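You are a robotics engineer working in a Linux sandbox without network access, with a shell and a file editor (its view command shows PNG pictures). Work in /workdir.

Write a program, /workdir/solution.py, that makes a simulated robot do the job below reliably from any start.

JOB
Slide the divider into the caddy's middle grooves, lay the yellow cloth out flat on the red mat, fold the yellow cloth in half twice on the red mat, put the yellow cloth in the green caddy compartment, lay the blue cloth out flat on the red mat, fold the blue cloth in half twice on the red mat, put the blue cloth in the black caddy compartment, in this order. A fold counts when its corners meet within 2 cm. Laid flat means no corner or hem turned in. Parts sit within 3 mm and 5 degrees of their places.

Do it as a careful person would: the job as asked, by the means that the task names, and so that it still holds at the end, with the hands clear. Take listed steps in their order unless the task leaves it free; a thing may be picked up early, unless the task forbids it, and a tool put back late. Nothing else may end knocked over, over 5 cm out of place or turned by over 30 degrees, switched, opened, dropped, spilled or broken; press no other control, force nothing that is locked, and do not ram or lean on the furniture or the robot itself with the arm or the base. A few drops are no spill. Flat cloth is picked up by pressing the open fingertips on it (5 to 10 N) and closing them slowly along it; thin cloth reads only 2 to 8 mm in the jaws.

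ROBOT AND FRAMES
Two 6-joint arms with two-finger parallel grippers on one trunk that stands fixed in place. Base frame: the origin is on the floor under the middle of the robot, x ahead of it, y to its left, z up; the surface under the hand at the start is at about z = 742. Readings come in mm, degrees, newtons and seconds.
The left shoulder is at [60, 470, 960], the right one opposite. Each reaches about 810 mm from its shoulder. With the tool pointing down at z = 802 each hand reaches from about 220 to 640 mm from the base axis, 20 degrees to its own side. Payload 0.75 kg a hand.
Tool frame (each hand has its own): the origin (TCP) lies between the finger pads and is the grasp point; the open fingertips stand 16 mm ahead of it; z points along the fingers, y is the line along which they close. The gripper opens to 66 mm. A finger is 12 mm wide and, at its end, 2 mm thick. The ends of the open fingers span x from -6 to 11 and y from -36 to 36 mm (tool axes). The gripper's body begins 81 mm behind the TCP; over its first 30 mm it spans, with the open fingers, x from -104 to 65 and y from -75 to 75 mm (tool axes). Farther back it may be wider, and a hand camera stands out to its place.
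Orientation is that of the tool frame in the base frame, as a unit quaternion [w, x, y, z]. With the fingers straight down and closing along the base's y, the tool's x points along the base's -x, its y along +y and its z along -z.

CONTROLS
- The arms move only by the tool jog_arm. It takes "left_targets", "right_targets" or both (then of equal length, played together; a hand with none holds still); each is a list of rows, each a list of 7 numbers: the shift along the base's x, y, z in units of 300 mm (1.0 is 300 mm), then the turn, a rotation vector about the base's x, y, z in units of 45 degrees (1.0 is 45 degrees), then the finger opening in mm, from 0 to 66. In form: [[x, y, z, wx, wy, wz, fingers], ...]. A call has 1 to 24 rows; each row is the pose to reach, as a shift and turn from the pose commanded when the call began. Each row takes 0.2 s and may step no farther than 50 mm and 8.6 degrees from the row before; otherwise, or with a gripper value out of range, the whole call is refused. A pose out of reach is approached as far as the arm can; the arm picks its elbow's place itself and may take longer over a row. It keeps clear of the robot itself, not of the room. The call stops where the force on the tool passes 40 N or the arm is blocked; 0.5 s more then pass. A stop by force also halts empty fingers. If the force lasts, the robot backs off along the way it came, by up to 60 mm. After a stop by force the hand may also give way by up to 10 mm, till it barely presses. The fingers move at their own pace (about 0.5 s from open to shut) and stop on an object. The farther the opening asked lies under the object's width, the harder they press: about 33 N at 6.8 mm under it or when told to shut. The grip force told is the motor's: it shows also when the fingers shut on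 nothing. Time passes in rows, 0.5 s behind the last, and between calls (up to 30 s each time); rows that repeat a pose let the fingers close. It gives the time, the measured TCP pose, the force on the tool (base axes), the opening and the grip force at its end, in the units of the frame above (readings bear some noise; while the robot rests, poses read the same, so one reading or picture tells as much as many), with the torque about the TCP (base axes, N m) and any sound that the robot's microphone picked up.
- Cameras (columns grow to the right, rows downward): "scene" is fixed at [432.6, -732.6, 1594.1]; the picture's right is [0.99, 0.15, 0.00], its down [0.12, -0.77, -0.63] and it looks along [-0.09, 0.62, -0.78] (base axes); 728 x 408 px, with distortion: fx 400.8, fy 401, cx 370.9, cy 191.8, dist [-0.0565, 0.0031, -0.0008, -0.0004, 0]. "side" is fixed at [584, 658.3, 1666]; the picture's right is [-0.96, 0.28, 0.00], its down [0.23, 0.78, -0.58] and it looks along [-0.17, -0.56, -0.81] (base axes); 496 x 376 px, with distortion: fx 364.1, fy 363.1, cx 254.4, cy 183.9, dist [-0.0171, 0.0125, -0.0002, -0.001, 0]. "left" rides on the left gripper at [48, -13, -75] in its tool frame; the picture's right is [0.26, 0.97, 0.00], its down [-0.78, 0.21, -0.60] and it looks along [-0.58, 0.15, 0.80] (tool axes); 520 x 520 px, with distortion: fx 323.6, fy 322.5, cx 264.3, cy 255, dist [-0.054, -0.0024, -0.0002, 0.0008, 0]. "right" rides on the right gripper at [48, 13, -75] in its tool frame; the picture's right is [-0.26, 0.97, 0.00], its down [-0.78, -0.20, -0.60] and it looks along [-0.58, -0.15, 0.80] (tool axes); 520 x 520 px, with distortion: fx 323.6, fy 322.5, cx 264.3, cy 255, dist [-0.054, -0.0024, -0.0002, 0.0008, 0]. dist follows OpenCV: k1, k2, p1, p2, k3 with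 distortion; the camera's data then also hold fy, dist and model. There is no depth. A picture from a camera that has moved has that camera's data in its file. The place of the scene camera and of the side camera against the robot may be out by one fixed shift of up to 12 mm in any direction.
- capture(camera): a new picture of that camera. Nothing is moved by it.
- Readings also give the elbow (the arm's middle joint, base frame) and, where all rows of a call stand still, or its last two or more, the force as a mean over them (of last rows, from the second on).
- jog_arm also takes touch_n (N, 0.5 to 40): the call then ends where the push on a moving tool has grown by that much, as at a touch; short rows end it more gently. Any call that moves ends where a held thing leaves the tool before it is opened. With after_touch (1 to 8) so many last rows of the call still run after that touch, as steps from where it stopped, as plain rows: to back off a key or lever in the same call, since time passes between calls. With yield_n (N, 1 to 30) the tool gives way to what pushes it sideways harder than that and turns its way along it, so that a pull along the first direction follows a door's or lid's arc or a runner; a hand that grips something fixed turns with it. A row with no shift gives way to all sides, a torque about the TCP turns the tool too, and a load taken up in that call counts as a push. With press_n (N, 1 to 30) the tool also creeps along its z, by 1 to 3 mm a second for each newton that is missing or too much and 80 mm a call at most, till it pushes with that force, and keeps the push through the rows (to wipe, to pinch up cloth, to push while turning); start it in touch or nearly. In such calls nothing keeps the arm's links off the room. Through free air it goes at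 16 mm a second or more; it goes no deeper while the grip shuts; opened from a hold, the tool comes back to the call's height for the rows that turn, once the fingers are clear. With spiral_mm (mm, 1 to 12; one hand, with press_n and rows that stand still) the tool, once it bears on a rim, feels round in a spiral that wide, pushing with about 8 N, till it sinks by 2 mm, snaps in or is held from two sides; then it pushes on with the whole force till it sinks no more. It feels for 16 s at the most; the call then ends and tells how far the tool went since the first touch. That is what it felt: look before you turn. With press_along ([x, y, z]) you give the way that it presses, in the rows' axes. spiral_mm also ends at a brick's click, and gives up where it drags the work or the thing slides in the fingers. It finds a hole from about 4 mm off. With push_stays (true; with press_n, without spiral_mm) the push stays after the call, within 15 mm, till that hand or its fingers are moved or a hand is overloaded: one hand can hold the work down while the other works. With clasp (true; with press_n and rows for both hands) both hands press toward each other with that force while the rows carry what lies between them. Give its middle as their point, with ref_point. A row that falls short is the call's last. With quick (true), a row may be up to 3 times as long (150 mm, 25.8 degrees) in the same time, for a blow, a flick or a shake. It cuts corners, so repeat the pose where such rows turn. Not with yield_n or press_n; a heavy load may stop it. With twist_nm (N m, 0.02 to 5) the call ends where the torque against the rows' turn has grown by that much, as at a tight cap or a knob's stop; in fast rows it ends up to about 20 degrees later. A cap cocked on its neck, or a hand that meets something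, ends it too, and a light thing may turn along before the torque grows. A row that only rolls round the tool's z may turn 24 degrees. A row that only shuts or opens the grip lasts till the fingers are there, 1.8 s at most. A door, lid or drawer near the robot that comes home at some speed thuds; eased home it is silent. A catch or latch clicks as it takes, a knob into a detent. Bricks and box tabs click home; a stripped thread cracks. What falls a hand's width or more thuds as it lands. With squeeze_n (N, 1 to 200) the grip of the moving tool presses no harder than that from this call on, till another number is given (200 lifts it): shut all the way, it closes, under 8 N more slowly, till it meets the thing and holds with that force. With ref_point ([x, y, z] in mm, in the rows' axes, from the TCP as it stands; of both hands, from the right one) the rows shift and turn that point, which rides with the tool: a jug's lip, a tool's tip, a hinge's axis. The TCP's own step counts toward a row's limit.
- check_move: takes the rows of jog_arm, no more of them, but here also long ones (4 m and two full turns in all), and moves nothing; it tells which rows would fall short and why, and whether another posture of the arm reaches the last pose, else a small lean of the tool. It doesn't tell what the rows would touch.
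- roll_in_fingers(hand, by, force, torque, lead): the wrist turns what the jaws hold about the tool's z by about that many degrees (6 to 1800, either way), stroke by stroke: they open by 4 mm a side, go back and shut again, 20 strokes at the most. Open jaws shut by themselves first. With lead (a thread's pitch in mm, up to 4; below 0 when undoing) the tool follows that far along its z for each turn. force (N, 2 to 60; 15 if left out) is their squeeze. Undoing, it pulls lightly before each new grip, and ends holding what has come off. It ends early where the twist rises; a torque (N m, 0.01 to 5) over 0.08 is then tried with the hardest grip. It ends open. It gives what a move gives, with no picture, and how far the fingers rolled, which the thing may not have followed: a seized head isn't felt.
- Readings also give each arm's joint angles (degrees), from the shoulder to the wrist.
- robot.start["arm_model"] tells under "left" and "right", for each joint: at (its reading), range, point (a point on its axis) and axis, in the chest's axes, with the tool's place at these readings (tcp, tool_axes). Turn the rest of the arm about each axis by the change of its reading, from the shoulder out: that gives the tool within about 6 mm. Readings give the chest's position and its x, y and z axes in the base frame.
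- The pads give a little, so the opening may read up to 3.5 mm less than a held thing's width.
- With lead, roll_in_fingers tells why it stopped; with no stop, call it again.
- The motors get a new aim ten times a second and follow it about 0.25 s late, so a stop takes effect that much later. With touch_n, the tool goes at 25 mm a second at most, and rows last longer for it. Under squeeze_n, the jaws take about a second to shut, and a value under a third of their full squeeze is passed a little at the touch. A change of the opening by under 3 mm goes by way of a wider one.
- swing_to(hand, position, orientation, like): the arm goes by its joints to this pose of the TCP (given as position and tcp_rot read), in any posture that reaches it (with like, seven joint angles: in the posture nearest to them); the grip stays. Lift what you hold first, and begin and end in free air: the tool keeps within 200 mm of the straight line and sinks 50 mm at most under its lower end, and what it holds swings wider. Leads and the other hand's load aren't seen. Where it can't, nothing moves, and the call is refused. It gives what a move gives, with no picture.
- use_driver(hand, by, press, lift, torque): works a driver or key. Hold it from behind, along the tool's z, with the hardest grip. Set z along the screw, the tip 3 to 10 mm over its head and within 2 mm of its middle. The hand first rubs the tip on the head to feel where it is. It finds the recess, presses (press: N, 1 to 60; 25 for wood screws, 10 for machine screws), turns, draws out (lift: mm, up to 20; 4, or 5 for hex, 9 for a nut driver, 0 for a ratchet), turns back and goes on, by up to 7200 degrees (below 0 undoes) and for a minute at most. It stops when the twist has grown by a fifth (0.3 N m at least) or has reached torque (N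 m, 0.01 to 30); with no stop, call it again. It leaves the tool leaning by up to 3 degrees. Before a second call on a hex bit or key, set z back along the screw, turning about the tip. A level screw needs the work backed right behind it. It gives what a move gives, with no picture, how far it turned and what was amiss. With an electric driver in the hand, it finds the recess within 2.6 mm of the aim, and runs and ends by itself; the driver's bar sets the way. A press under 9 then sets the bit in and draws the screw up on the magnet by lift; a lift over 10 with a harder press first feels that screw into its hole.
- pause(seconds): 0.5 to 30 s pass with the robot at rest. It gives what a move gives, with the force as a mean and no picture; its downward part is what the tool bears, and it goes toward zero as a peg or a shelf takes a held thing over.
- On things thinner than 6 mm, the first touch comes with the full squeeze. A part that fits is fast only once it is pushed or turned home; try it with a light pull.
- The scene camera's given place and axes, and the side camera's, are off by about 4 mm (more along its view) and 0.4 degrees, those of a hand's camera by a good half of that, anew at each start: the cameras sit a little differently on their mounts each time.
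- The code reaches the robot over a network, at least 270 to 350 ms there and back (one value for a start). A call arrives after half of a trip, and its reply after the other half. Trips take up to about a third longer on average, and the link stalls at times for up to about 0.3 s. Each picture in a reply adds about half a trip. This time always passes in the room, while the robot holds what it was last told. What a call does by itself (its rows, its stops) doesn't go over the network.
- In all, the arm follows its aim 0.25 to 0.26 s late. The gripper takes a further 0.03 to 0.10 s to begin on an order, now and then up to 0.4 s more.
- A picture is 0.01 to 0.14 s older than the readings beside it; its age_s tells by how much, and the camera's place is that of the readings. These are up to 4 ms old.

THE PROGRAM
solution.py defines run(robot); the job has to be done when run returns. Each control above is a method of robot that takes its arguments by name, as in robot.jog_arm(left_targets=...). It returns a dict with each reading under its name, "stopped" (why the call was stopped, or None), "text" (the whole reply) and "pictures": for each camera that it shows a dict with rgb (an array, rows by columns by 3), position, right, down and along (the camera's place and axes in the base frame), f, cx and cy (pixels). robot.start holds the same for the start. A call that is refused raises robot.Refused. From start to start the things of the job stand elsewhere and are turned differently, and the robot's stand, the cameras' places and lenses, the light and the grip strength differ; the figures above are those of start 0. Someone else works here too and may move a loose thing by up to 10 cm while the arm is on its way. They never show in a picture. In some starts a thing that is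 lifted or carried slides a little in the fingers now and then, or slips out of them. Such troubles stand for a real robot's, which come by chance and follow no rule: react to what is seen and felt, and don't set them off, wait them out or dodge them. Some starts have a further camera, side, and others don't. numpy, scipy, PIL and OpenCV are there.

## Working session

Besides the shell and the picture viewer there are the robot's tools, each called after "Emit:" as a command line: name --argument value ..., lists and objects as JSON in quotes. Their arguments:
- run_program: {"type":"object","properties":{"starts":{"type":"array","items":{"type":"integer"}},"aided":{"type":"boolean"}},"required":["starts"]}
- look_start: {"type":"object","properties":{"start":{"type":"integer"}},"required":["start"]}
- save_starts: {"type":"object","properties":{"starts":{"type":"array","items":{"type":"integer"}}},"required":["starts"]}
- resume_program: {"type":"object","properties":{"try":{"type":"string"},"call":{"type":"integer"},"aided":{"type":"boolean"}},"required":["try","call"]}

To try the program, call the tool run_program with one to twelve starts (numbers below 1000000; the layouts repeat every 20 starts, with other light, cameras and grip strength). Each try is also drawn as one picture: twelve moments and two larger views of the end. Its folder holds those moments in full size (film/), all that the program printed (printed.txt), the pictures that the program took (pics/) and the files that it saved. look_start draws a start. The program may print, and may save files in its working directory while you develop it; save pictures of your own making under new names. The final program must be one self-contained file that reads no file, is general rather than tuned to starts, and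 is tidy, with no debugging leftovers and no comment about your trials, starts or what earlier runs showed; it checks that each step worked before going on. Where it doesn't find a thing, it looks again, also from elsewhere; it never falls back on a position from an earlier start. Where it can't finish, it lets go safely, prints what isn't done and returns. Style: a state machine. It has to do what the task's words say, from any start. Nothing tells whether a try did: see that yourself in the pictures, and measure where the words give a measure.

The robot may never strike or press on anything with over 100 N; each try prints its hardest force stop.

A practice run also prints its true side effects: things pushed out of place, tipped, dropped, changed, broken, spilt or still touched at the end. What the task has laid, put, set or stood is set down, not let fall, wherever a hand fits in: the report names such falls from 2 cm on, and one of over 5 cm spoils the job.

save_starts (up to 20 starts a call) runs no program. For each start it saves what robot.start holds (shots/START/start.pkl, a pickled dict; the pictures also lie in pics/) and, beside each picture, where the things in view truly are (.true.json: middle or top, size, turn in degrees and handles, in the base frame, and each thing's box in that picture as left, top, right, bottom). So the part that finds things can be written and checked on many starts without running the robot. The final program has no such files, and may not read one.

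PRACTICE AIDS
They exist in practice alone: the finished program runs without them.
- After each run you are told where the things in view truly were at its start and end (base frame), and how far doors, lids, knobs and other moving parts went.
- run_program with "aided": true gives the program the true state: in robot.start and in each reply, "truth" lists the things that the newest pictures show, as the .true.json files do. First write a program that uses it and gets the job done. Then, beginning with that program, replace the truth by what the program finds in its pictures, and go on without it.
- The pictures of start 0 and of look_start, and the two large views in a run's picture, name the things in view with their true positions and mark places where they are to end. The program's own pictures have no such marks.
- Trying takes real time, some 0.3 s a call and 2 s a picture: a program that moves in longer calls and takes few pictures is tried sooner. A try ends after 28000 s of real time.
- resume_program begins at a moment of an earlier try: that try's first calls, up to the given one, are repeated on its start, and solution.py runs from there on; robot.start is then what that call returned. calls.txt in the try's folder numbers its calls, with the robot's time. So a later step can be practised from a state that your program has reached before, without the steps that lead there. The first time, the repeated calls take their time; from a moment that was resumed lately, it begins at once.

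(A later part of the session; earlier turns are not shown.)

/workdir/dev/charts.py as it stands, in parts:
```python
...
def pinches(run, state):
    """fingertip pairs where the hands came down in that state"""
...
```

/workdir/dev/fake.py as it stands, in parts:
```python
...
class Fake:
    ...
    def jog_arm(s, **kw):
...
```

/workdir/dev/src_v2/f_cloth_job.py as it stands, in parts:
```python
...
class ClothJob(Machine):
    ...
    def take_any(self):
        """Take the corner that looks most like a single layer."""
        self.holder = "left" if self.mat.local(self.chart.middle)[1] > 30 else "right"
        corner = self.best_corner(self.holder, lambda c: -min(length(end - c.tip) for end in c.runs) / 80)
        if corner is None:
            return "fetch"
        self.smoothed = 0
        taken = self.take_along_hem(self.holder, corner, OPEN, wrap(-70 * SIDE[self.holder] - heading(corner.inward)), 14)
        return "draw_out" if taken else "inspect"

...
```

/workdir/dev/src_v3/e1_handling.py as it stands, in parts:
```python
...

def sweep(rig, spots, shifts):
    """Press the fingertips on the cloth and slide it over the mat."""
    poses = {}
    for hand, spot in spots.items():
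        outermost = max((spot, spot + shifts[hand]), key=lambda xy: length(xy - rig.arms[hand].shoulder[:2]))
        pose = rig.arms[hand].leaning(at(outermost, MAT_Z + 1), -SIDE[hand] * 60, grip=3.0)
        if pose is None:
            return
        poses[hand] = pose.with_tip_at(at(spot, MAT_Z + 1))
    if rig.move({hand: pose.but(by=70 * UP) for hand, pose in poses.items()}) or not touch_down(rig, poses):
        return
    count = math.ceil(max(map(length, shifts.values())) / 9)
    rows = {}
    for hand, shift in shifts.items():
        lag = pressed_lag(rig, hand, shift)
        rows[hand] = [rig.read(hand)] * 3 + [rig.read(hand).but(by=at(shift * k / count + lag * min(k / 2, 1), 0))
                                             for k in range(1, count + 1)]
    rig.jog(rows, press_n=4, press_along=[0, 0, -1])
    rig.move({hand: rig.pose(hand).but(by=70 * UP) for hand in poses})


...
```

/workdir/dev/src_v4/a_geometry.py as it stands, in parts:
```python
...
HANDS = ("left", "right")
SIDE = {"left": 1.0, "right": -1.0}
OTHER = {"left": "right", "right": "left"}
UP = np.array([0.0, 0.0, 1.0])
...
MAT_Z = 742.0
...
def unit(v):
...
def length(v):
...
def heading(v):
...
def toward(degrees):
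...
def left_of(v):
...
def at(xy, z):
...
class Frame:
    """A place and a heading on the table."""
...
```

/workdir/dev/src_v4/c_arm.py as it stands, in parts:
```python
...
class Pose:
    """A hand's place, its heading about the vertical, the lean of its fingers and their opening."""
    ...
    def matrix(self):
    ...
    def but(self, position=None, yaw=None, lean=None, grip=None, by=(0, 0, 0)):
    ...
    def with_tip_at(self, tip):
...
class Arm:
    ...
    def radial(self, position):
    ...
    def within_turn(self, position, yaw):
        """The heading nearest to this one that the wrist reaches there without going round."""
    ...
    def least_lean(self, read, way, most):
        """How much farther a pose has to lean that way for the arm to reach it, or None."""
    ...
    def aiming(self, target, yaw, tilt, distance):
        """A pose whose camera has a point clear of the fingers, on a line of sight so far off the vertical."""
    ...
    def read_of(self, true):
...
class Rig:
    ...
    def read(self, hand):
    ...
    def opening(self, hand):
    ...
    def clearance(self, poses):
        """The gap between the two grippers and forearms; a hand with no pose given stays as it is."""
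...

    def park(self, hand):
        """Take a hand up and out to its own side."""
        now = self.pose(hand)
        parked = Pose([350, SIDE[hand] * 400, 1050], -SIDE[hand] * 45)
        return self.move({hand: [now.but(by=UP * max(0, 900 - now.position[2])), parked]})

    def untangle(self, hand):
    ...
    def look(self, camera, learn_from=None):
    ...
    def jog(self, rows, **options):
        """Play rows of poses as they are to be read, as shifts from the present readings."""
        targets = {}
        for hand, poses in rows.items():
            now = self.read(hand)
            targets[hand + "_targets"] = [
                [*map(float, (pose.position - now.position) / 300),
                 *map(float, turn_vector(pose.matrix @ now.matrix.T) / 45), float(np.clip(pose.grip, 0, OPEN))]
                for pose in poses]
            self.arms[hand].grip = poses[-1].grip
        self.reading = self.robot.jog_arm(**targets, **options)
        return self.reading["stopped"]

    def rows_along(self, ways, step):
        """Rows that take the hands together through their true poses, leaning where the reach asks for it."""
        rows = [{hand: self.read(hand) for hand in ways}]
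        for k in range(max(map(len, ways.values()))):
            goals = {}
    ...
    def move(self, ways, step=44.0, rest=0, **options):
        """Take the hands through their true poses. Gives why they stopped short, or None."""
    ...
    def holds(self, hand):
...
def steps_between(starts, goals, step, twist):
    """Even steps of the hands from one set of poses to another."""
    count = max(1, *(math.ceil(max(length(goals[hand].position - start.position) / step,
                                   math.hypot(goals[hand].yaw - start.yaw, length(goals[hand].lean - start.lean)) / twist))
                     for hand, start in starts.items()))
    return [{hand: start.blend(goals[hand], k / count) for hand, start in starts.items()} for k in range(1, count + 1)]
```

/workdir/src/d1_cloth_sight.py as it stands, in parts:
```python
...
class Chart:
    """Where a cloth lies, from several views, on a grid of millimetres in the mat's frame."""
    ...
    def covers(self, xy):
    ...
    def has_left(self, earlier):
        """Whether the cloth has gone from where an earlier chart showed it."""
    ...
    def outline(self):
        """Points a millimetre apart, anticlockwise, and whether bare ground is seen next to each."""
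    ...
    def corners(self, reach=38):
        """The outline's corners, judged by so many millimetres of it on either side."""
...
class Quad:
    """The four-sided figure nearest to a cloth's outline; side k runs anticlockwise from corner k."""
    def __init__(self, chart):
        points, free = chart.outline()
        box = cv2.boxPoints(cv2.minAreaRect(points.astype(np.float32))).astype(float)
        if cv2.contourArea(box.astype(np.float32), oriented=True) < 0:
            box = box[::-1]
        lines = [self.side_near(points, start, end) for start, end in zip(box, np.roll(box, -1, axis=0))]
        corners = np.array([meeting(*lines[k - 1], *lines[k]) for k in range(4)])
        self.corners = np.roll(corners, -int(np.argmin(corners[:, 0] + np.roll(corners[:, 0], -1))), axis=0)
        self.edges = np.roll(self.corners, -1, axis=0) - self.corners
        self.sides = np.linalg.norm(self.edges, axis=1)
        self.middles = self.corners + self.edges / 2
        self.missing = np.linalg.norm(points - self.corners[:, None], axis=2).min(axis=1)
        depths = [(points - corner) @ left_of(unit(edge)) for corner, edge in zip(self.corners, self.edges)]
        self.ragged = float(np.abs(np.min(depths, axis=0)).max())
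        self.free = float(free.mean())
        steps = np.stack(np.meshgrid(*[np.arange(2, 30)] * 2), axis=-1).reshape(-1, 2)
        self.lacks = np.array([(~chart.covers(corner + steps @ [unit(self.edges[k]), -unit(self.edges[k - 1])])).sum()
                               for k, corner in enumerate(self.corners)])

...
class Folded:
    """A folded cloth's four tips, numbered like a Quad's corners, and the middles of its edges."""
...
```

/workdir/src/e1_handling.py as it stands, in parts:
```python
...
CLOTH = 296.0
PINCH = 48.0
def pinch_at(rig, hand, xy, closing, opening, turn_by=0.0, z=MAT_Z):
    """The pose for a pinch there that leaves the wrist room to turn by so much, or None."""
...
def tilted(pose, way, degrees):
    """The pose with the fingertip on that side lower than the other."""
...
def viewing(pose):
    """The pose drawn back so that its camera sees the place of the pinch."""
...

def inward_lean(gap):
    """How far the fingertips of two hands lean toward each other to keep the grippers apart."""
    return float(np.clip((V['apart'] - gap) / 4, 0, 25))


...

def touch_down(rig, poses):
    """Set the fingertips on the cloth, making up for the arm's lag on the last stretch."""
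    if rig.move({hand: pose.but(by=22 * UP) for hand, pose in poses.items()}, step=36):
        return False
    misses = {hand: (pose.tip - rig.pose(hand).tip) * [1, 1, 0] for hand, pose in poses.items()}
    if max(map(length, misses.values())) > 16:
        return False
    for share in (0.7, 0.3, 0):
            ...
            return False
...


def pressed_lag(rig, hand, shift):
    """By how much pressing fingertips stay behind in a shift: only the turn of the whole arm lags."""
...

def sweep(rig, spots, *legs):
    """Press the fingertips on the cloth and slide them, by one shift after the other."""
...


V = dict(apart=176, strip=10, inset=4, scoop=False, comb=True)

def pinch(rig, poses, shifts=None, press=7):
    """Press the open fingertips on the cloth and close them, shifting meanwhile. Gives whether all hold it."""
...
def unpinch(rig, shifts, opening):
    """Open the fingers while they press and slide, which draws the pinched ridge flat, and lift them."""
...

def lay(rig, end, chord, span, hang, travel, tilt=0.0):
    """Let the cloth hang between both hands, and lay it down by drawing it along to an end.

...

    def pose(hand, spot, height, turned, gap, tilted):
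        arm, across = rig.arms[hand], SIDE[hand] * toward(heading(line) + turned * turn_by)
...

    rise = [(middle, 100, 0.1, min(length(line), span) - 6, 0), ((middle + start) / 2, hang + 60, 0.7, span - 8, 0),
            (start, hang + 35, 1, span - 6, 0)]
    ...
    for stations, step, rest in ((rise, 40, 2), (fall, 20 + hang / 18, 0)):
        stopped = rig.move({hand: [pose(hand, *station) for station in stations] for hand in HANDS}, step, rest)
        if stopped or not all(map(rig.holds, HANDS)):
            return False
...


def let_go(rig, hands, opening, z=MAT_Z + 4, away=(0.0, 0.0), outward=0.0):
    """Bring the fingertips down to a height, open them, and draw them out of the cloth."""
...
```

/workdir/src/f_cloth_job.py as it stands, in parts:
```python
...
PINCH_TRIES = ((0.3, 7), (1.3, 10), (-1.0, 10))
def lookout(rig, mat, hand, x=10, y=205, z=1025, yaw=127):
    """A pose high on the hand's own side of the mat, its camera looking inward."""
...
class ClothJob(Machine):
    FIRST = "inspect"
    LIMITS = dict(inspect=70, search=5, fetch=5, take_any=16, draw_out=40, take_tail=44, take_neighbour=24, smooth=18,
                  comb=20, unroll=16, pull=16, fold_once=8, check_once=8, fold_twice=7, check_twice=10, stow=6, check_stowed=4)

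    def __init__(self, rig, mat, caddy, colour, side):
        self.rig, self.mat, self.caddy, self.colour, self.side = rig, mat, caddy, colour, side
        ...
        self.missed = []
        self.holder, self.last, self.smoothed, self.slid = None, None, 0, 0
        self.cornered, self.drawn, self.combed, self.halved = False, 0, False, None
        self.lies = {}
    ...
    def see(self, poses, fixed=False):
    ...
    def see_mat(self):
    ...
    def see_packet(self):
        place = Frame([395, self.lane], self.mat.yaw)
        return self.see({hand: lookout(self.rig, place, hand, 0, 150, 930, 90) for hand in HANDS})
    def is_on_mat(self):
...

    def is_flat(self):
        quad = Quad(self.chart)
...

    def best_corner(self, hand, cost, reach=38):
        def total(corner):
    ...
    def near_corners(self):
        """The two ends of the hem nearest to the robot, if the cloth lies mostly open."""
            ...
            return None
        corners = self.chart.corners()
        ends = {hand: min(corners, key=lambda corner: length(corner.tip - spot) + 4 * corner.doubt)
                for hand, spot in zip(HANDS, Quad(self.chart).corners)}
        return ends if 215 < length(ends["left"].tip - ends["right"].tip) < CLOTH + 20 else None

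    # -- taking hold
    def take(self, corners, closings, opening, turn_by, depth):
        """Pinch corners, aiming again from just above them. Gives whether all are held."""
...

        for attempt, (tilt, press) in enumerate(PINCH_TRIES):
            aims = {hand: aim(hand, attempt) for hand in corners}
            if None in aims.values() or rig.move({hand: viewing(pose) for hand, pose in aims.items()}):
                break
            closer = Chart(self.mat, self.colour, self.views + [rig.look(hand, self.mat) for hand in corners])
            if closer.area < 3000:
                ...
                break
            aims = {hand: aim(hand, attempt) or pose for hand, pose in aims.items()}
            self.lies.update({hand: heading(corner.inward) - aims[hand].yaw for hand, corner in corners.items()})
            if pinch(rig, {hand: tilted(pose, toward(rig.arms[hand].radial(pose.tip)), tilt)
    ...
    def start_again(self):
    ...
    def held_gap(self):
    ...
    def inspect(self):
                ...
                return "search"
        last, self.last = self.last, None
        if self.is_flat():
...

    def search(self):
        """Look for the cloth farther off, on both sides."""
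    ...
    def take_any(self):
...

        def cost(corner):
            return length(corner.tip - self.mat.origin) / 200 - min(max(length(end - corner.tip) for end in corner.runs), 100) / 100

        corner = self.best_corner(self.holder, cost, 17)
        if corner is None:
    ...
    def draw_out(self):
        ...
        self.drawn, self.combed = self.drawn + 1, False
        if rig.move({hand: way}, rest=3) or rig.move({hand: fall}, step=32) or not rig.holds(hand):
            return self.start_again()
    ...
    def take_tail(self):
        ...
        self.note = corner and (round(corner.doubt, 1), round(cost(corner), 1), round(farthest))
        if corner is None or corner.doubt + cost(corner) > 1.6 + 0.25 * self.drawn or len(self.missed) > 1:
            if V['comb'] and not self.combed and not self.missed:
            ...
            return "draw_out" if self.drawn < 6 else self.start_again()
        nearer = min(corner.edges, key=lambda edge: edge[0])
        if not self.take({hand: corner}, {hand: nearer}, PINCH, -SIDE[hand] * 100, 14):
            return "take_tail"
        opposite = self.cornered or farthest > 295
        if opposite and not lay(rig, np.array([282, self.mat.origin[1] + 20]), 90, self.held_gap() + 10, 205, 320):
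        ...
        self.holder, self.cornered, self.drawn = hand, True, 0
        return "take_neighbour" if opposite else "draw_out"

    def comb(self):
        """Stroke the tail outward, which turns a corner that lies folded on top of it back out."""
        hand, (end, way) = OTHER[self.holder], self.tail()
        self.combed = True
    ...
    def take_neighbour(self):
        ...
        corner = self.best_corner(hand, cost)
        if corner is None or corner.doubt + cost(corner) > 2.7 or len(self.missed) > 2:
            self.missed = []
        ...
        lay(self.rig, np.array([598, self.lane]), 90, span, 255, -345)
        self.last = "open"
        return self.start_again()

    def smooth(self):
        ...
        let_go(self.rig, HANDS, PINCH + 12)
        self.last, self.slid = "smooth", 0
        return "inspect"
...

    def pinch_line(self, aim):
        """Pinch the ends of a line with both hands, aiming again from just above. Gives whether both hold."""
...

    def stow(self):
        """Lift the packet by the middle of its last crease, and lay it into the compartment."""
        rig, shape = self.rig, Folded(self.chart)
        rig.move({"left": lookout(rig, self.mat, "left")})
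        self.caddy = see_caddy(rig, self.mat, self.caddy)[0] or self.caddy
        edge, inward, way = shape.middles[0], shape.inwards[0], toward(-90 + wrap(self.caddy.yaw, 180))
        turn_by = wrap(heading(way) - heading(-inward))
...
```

View /workdir/pics/o.png

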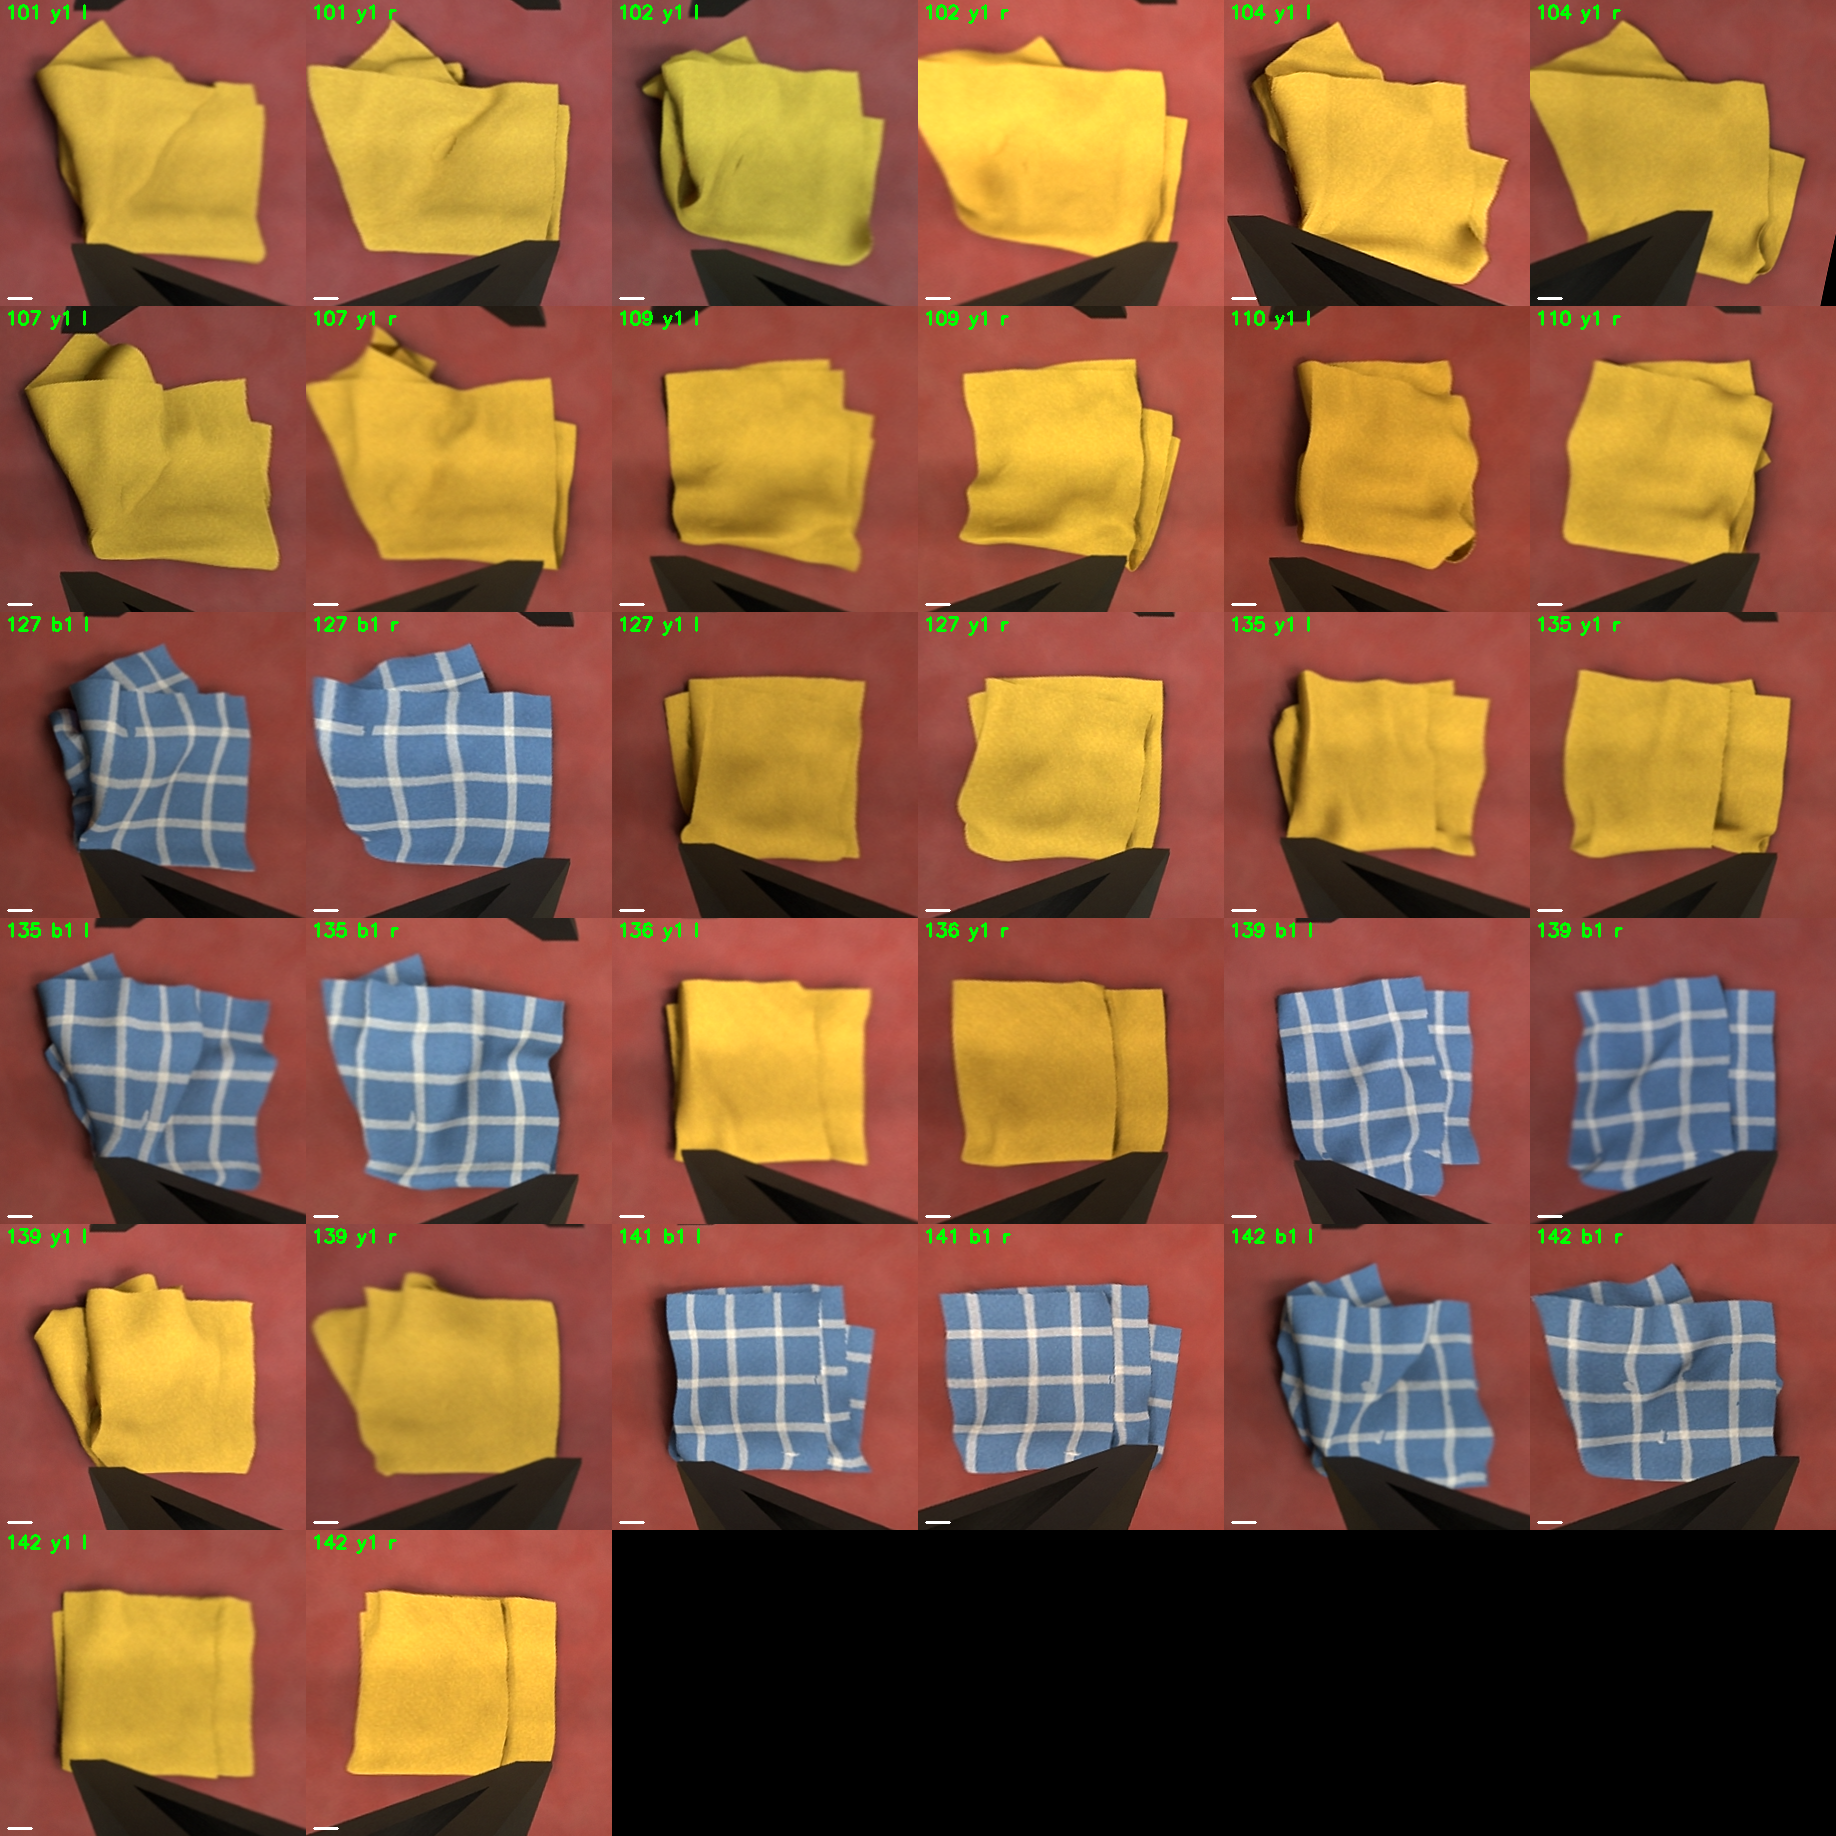

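```bash
cd /workdir; cp -r src dev/src_v5
python3 - <<'E'
import re
def sub(path, old, new, count=1):
    s=open(path).read(); assert old in s, (path, old[:60]); open(path,'w').write(s.replace(old,new,count))
c='src/c_arm.py'
sub(c,'''    def park(self, hand):
        """Take a hand up and out to its own side."""
        now = self.pose(hand)
        parked = Pose([350, SIDE[hand] * 400, 1050], -SIDE[hand] * 45)
        return self.move({hand: [now.but(by=UP * max(0, 900 - now.position[2])), parked]})
''','''    def way_aside(self, hand):
        """The way that takes a hand up and out to its own side."""
        now = self.pose(hand)
        return [now.but(by=UP * max(0, 900 - now.position[2])), Pose([350, SIDE[hand] * 400, 1050], -SIDE[hand] * 45)]

    def park(self, hand):
        return self.move({hand: self.way_aside(hand)})
''')
sub(c,'''                for pose in poses]
            self.arms[hand].grip = poses[-1].grip
        self.reading = self.robot.jog_arm(**targets, **options)
        return self.reading["stopped"]
''','''                for pose in poses]
        try:
            self.reading = self.robot.jog_arm(**targets, **options)
        except self.robot.Refused as refusal:
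            return str(refusal)
        for hand, poses in rows.items():
            self.arms[hand].grip = poses[-1].grip
        return self.reading["stopped"]
''')
sub(c,'''    count = max(1, *(math.ceil(max(length(goals[hand].position - start.position) / step,
                                   math.hypot(goals[hand].yaw - start.yaw, length(goals[hand].lean - start.lean)) / twist))
                     for hand, start in starts.items()))
''','''    count = 1
    for hand, start in starts.items():
        goal = goals[hand]
        turned = math.hypot(goal.yaw - start.yaw, length(goal.lean - start.lean))
        turned *= 1 + max(length(start.lean), length(goal.lean)) / 300
        count = max(count, math.ceil(length(goal.position - start.position) / step), math.ceil(turned / twist))
''')
e='src/e1_handling.py'
s=open(e).read()
a=s.index('def inward_lean'); b=s.index('def touch_down')
s=s[:a]+'''def apart(rig, poses, free=HANDS):
    """Two hands' poses, the free ones leaning about their level fingertips until the grippers are clear of each other."""
    for lean in range(0, 32, 2):
        leaning = dict(poses)
        for hand in free:
            pose, way = poses[hand], toward(poses[hand].yaw)
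            way = way * np.sign(way @ (poses[OTHER[hand]].tip - pose.tip)[:2])
            leaning[hand] = pose.but(lean=pose.lean + lean * way).with_tip_at(pose.tip)
        if rig.clearance(leaning) > 18:
            break
    return leaning


def line_pinch(rig, hand, spot, inward, camera_inside=False):
    """A pinch across a line at one of its ends, or None."""
    arm, tip = rig.arms[hand], at(spot, MAT_Z + 1)
    pose = Pose(tip, heading(inward) + 180 * camera_inside, grip=PINCH).with_tip_at(tip)
    lean = arm.least_lean(arm.read_of(pose), inward, 38)
    if lean is None:
        return None
    return pose.but(lean=(lean + min(lean, 2)) * inward).with_tip_at(tip + at(inward, 0.3) * min(lean, 5))


'''+s[b:]
a=s.index('def sweep'); b=s.index('V = dict')
s=s[:a]+'''def sweep(rig, spots, shifts):
    """Press the shut fingertips on the cloth and slide them, which takes its top layer along."""
    poses = {}
    for hand, spot in spots.items():
        outermost = max(spot, spot + shifts[hand], key=lambda xy: length(xy - rig.arms[hand].shoulder[:2]))
        pose = rig.arms[hand].leaning(at(outermost, MAT_Z + 1), -SIDE[hand] * 60, grip=3.0)
        if pose is None:
            return
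        poses[hand] = pose.with_tip_at(at(spot, MAT_Z + 1))
    if rig.move({hand: pose.but(by=70 * UP) for hand, pose in poses.items()}) or not touch_down(rig, poses):
        return
    count = max(math.ceil(max(map(length, shifts.values())) / 9), 4)
    steps = [(0, 0)] * 3 + [(k / count, min(k / 2, 1)) for k in range(1, count + 1)] + [(1, 1), (1, 0.3)]
    rig.jog({hand: [rig.read(hand).but(by=at(share * shift + lead * pressed_lag(rig, hand, shift), 0)) for share, lead in steps]
             for hand, shift in shifts.items()}, press_n=4, press_along=[0, 0, -1])
    rig.move({hand: rig.pose(hand).but(by=70 * UP) for hand in poses})


'''+s[b:]
s=s.replace("V = dict(apart=176, strip=10, inset=4, scoop=False, comb=True)","V = dict(bare=16, inset=3, crease=3, span=8, across=True, push=5)")
old=s[s.index('    def pose(hand, spot, height, turned, gap, tilted):'):s.index('    rise = [')]
s=s.replace(old,'''    def poses(spot, height, turned, gap, tilted):
        pair = {}
        for hand, arm in rig.arms.items():
            tip = at(spot + SIDE[hand] * toward(heading(line) + turned * turn_by) * gap / 2, MAT_Z + height)
            back = tilted * tilt * unit(path) * (1 if path @ toward(arm.radial(tip)) < 0 else tilt_out)
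            pair[hand] = Pose(tip, arm.within_turn(tip, now[hand].yaw + turned * turn_by), -back, 0).with_tip_at(tip)
        return apart(rig, pair)

''')
s=s.replace("def lay(rig, end, chord, span, hang, travel, tilt=0.0):","def lay(rig, end, chord, span, hang, travel, tilt=0.0, tilt_out=0.0):")
s=s.replace('''        stopped = rig.move({hand: [pose(hand, *station) for station in stations] for hand in HANDS}, step, rest)
''','''        pairs = [poses(*station) for station in stations]
        stopped = rig.move({hand: [pair[hand] for pair in pairs] for hand in HANDS}, step, rest)
''')
a=s.index('def let_go')
s=s[:a]+'''def let_go(rig, hands, opening, z=MAT_Z + 4, away=(0.0, 0.0)):
    """Bring the fingertips down to a height, open them, and draw them out of the cloth."""
    ways = {}
    for hand in hands:
        now = rig.pose(hand)
        upright = now.but(lean=(0, 0)) if now.tip[2] > z + 60 and rig.clearance({}) > 90 else now
        down = upright.with_tip_at(at(now.tip, min(z, now.tip[2])))
        opened = down.but(grip=opening)
        ways[hand] = [down, opened, opened, opened.but(by=at(away, 0) - 20 * down.matrix[:, 2]),
                      opened.but(by=at(away, 30) - 45 * down.matrix[:, 2])]
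    if ways and rig.move(ways, step=36):
        rig.jog({hand: [rig.read(hand).but(grip=opening, by=height * UP) for height in (0, 0, 0, 25, 50)] for hand in hands})
'''
open(e,'w').write(s)

f='src/f_cloth_job.py'
s=open(f).read()
def rep(old,new):
    global s
    assert old in s, old[:70]; s=s.replace(old,new,1)
def between(a,b,new):
    global s
    i=s.index(a); j=s.index(b,i); s=s[:i]+new+s[j:]
between('    LIMITS = dict(','    def __init__','''    LIMITS = dict(inspect=70, search=5, fetch=5, take_any=16, draw_out=30, take_tail=44, comb=16, take_neighbour=24, smooth=18,
                  unroll=18, pull=18, free_corner=18, fold_once=8, check_once=8, bare_hem=14, take_hem=16, fold_twice=8,
                  check_twice=12, peel=8, stow=6, check_stowed=4)
    PACKET = np.array([376.0, -25.0])

''')
rep("self.holder, self.last, self.smoothed, self.slid = None, None, 0, 0","self.holder, self.last, self.smoothed, self.slid, self.freed, self.bared = None, None, 0, 0, 0, 0")
rep("        self.cornered, self.drawn, self.combed, self.halved = False, 0, False, None","        self.cornered, self.drawn, self.combed, self.crease = False, 0, False, None")
rep("place = Frame([395, self.lane], self.mat.yaw)","place = Frame(self.PACKET, self.mat.yaw)")
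between('    def is_flat','    def best_corner','''    def is_spread(self):
        """Whether the cloth lies flat on the mat, the tips of its corners apart."""
        quad = Quad(self.chart)
        return (self.is_on_mat() and quad.free > 0.85 and quad.sides.min() > CLOTH - 8
                and self.chart.area > 0.975 * CLOTH ** 2 and quad.missing.max() < 20 and quad.wavy < 8)

''')
rep('''            aims = {hand: aim(hand, attempt) for hand in corners}
            if None in aims.values() or rig.move({hand: viewing(pose) for hand, pose in aims.items()}):
                break
''','''            aims = {hand: aim(hand, attempt) for hand in corners}
            if None in aims.values() or rig.move({hand: viewing(pose) for hand, pose in spaced(aims).items()}):
                break
''')
rep('''            aims = {hand: aim(hand, attempt) or pose for hand, pose in aims.items()}
''','''            aims = spaced({hand: aim(hand, attempt) or pose for hand, pose in aims.items()})
''')
rep('''        for attempt, (tilt, press) in enumerate(PINCH_TRIES):
            aims = {hand: aim''','''        def spaced(poses):
            return apart(rig, poses) if len(poses) > 1 else poses

        for attempt, (tilt, press) in enumerate(PINCH_TRIES):
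            aims = {hand: aim''')
between('        last, self.last = self.last, None','    def search','''        last, self.last, share = self.last, None, self.chart.area / CLOTH ** 2
        if self.is_spread():
            return "free_corner" if Quad(self.chart).lacks.max() > 70 and self.freed < 3 else "fold_once"
        if last == "smooth" and share > 0.7:
            return "unroll"
        if last in ("unroll", "free_corner") and share > 0.88:
            return "pull"
        if last == "pull" and share > 0.93 and self.slid < 2:
            return "unroll"
        return "smooth" if self.smoothed < 4 and self.near_corners() else "take_any"

''')
rep('''        corners = self.chart.corners()
        ends = {hand: min(corners, key=lambda corner: length(corner.tip - spot) + 4 * corner.doubt)
                for hand, spot in zip(HANDS, Quad(self.chart).corners)}
        return ends if 215 < length(ends["left"].tip - ends["right"].tip) < CLOTH + 20 else None
''','''        corners = self.chart.corners()
        ends = {hand: min(corners, key=lambda corner: length(corner.tip - spot) + 4 * corner.doubt)
                for hand, spot in zip(HANDS, Quad(self.chart).corners)}
        return ends if 200 < length(ends["left"].tip - ends["right"].tip) < CLOTH + 35 else None
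''')
between('        def cost(corner):\n            return length(corner.tip - self.mat.origin)','        corner = self.best_corner(self.holder, cost, 17)','''        points = self.chart.outline()[0]

        def cost(corner):
            """A point with the whole diagonal behind it is a true corner, whatever its shape."""
            sure = np.linalg.norm(points - corner.tip, axis=1).max() > 1.2 * CLOTH
            hem = min(max(length(end - corner.tip) for end in corner.runs), 100)
            return length(corner.tip - self.mat.origin) / 200 - hem / 100 - sure * (0.8 * corner.doubt + 1)

''')
rep('''        if rig.move({hand: way}, rest=3) or rig.move''','''        ways = {hand: way, OTHER[hand]: rig.way_aside(OTHER[hand])[1:] if rig.pose(OTHER[hand]).tip[2] > 880 else
                rig.way_aside(OTHER[hand])}
        if rig.move(ways, rest=3) or rig.move''')
between('        if corner is None or corner.doubt + cost(corner) > 1.6','        nearer =','''        poor = corner is None or corner.doubt + cost(corner) > 2.7 + 0.4 * self.drawn or len(self.missed) > 1
        if (poor or farthest < 295) and not self.combed and not self.missed:
            return "comb"
        if poor:
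            self.missed = []
            return "draw_out" if self.drawn < 3 else self.start_again()
''')
rep("opposite = self.cornered or farthest > 295","opposite = farthest > (270 if self.cornered else 295)")
rep("if corner is None or corner.doubt + cost(corner) > 2.7 or len(self.missed) > 2:","if corner is None or corner.doubt + cost(corner) > 5 or len(self.missed) > 2:")
rep('''            return "take_neighbour"
        span = np.clip''','''            return "take_neighbour"
        return self.lay_open()

    def lay_open(self):
        span = np.clip''')
rep('''        self.last = "open"
        return self.start_again()''','''        self.smoothed = 0
        return self.start_again()''')
rep('self.last, self.slid = "smooth", 0','self.last, self.slid, self.freed = "smooth", 0, 0')
between('    def pinch_line','    def stow','''    def free_corner(self):
        """Lift a corner whose tip is turned under, so that it springs out, and lay it down trailing."""
        rig, quad = self.rig, Quad(self.chart)
        self.last, self.freed = "free_corner", self.freed + 1
        worst = quad.lacks.argmax()
        hand, inward = "right" if worst in (1, 2) else "left", unit(self.chart.middle - quad.corners[worst])
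        closings = (left_of(inward), inward) if V['across'] == (self.freed % 2 == 1) else (inward, left_of(inward))
        poses = [pinch_at(rig, hand, quad.corners[worst] + 52 * inward, closing, PINCH - 4) for closing in closings]
        pose = min(filter(None, poses), key=lambda pose: length(pose.lean) // 15, default=None)
        self.note = (int(worst), pose and ('along' if abs(pose.matrix[:2, 1] @ inward) > 0.7 else 'across'))
        if pose is None or rig.move({hand: pose.but(by=80 * UP)}):
            return "inspect"
        if pinch(rig, {hand: pose}):
            now = rig.pose(hand)
            rig.move({hand: [now.but(by=at(shift * inward, height)) for shift, height in
                             ((-8, 45), (-8, 45), (-4, 26), (18, 6), (24, 0))]}, step=12)
        unpinch(rig, {hand: -26 * inward * rig.holds(hand)}, PINCH)
        return "inspect"

    def look_closer(self, poses):
        """Look from just above some pinches. Gives whether the cloth still lies as before."""
        rig = self.rig
        if rig.move({hand: [pose.but(by=at((0, SIDE[hand] * max(0, 130 - SIDE[hand] * pose.tip[1]) * (len(poses) - 1)), 150)),
                            pose.but(by=100 * UP)] for hand, pose in poses.items()}):
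            return False
        views = [rig.look(hand, self.mat) for hand in poses]
        stayed = not Chart(self.mat, self.colour, views).has_left(self.chart)
        self.views += views
        self.chart = Chart(self.mat, self.colour, self.views)
        return stayed and self.chart.area > 3000

    def pinch_surely(self, poses):
        """Pinch, and pinch again with a hand that has missed. Gives whether all hold."""
        rig = self.rig
        for tilt, press in PINCH_TRIES:
            empty = {hand: tilted(pose, toward(rig.arms[hand].radial(pose.tip)), tilt)
                     for hand, pose in poses.items() if not rig.holds(hand)}
            if pinch(rig, empty, press=press):
                return True
            unpinch(rig, {hand: np.zeros(2) for hand in empty if not rig.holds(hand)}, PINCH)
        return False

    def fold_once(self):
        """Lift the cloth by the ends of its middle line, and lay the hanging halves down together."""
        rig = self.rig

        def aim():
            _, right, _, left = Quad(self.chart).middles
            inward = unit(left - right)
            poses = {hand: line_pinch(rig, hand, end + 1.5 * left_of(inward) - 12 * SIDE[hand] * inward, -SIDE[hand] * inward)
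                     for hand, end in zip(HANDS, (left, right))}
            return None if None in poses.values() else poses

        poses = aim()
        if poses is None:
            self.last = "unroll"
            return "pull"
        if not (self.look_closer(poses) and self.pinch_surely(aim() or poses)
                and lay(rig, np.array([430, 80]), 0, self.held_gap() + 18, 124, 185, 20)):
            return self.start_again()
        let_go(rig, HANDS, 22, MAT_Z + 11, (0, 14))
        self.bared = 0
        return "check_once"

    def check_once(self):
        if not self.see_mat():
            return "inspect"
        shape = Folded(self.chart)
        self.note = [Folded(Chart(self.mat, self.colour, [view])).sides[::2].round().tolist() for view in self.views]
        if shape.sides[::2].max() > 200 or shape.sides[1::2].min() < 250:
            return "inspect"
        return "bare_hem" if shape.sides[::2].max() < 165 and shape.sides[1::2].min() > 280 else "peel"

    def hem(self):
        """The middle of the halved cloth's open side, and the way from there to the middle of its crease."""
        _, hem, _, crease = Folded(self.chart).middles
        return hem, unit(crease - hem)

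    def bare_hem(self):
        """Slide the middle of the upper hem back a little, so that the lower one can be pinched."""
        hem, inward = self.hem()
        self.crease = Folded(self.chart).middles[3]
        self.bared += 1
        sweep(self.rig, {"right": hem + (6 + 10 * self.bared) * inward}, {"right": V['bare'] * inward})
        return "take_hem"

    def take_hem(self):
        """Pinch the lower hem and lift it a little, to see that no cloth stays on the mat under it."""
        rig = self.rig

        def aim():
            hem, inward = self.hem()
            return line_pinch(rig, "right", hem + V['inset'] * inward, inward)

        pose = aim()
        if pose is None or not self.look_closer({"right": pose}):
            return "check_once"
        pose, (hem, inward) = aim() or pose, self.hem()
        if self.pinch_surely({"right": pose}):
            now = rig.pose("right")
            rig.move({"right": now.but(lean=24 * inward).with_tip_at(at(now.tip[:2] + V['push'] * inward, MAT_Z + 42))}, step=15)
            under = hem + np.mgrid[10:28, -12:12].T.reshape(-1, 2) @ [inward, left_of(inward)]
            left = Chart(self.mat, self.colour, [rig.look("right")]).covers(under).mean()
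            self.note = round(left, 2), rig.opening("right")
            if rig.holds("right") and left < 0.4:
                return "fold_twice"
            rig.move({"right": now}, step=15)
            unpinch(rig, {"right": np.zeros(2)}, PINCH)
        return "check_once" if self.bared < 3 else "peel"

    def fold_twice(self):
        """Lift the halved cloth by its crease too, and lay it down as before."""
        rig, held = self.rig, self.rig.pose("right")
        inward = unit(held.tip[:2] - self.crease)

        def aim():
            points = self.chart.outline()[0]
            edge = points[np.linalg.norm(points - self.crease, axis=1).argmin()]
            spot = self.crease + ((edge - self.crease) @ inward + V['crease']) * inward
            pose = line_pinch(rig, "left", spot, inward, camera_inside=True)
            return pose and {"left": apart(rig, {"left": pose, "right": held}, ["left"])["left"]}

        poses = aim()
        if poses is None or rig.move({"left": [poses["left"].but(by=at(-120 * inward, 140)), viewing(poses["left"])]}):
            return self.start_again()
        self.chart = Chart(self.mat, self.colour, [rig.look("left", self.mat)])
        if not (self.chart.area > 3000 and self.pinch_surely(aim() or poses)
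                and lay(rig, self.PACKET + [74, 0], 90, math.hypot(self.held_gap(), 0) + V['span'], 124, -175, 10, 1)):
            return self.start_again()
        let_go(rig, HANDS, 22, MAT_Z + 12, (14, 0))
        return "check_twice"

    def check_twice(self):
        if not self.see_packet():
            return "inspect"
        return "stow" if Folded(self.chart).sides.max() < 178 and self.chart.area < 27000 else "peel"

    def peel(self):
        """Turn the top corner of a badly folded cloth back, take the corner under it too, and lay the cloth open."""
        rig = self.rig
        self.see_mat()
        spot = Folded(self.chart).tips[1]
        corner = self.best_corner("left", lambda corner: length(corner.tip - spot) / 15)
        if corner is None or not self.take({"left": corner}, {"left": toward(0)}, PINCH, -130, 24):
            return "inspect"
        now, tip = rig.pose("left"), corner.tip + 180 * corner.inward
        yaw = rig.arms["left"].within_turn(tip, now.yaw - 130)
        rig.move({"left": [Pose(at((now.tip[:2] + tip) / 2, MAT_Z + 105), (now.yaw + yaw) / 2, grip=0),
                           Pose(at(tip, MAT_Z + 85), yaw, -15 * corner.inward, 0)]}, step=30)
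        self.holder, self.cornered, self.drawn, self.missed = "left", True, 0, []
        if not (rig.holds("left") and self.see({"right": rig.arms["right"].aiming(at(spot, MAT_Z), 90, 20, 300)})):
            return self.start_again()
        corner = self.best_corner("right", lambda corner: length(corner.tip - spot) / 25)
        self.note = corner and (round(corner.doubt, 1), round(length(corner.tip - spot)))
        if corner is None or corner.doubt + length(corner.tip - spot) / 25 > 5 or not self.take(
                {"right": corner}, {"right": toward(0)}, PINCH, 40, 24):
            return "draw_out"
        return self.lay_open()

''')
rep("shape.middles[0], shape.inwards[0], toward(-90","shape.middles[2], shape.inwards[2], toward(-90")
rep('''        rig.move({"left": lookout(rig, self.mat, "left")})
        self.caddy = see''','''        rig.park("left")
        self.caddy = see''')
open(f,'w').write(s)
d='src/d1_cloth_sight.py'
sub(d,"        self.ragged = float(np.abs(np.min(depths, axis=0)).max())\n","""        self.ragged = float(np.abs(np.min(depths, axis=0)).max())
        between = np.linalg.norm(points - self.corners[:, None], axis=2).min(axis=0) > 35
        self.wavy = float(np.abs(np.min(depths, axis=0))[between].max(initial=0))
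""")
E
grep -n "def see_caddy" -A16 src/*.py; grep -n "let_go(\|crease_pinches\|inward_lean" src/e3* src/g*
```

```text
src/e3_divider_job.py:5:def see_caddy(rig, mat, near=None, attempt=0):
src/e3_divider_job.py-6-    """Look over the caddy's side of the table. Gives the caddy, or None, and the pictures."""
src/e3_divider_job.py-7-    middle = (near.origin if near else mat.world([0, -400])) + 50 * min(attempt, 1) * toward(120 * attempt)
src/e3_divider_job.py-8-    views = []
src/e3_divider_job.py-9-    for offset, z, yaw, lean in (((-65, 95), 1080, 0, -18), ((0, -15), 1060, 90, -15)):
src/e3_divider_job.py-10-        rig.untangle("right")
src/e3_divider_job.py-11-        rig.move({"right": Pose(at(middle + offset, z), yaw, lean * toward(yaw))})
src/e3_divider_job.py-12-        views.append(rig.look("right", mat))
src/e3_divider_job.py-13-    return Caddy.find(views, near), views
src/e3_divider_job.py-14-
src/e3_divider_job.py-15-
src/e3_divider_job.py-16-class DividerJob(Machine):
src/e3_divider_job.py-17-    FIRST = "find"
src/e3_divider_job.py-18-    LIMITS = dict(find=8, grasp=6, carry=8, insert=6, reseat=5, check=6)
src/e3_divider_job.py-19-    SEAT = Divider.TOP - Divider.HEIGHT
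src/e3_divider_job.py-20-    DEPTH = 17.0
src/e3_divider_job.py-21-
src/g_job.py:56:    let_go(rig, [hand for hand in HANDS if rig.arms[hand].grip == 0], OPEN)
```

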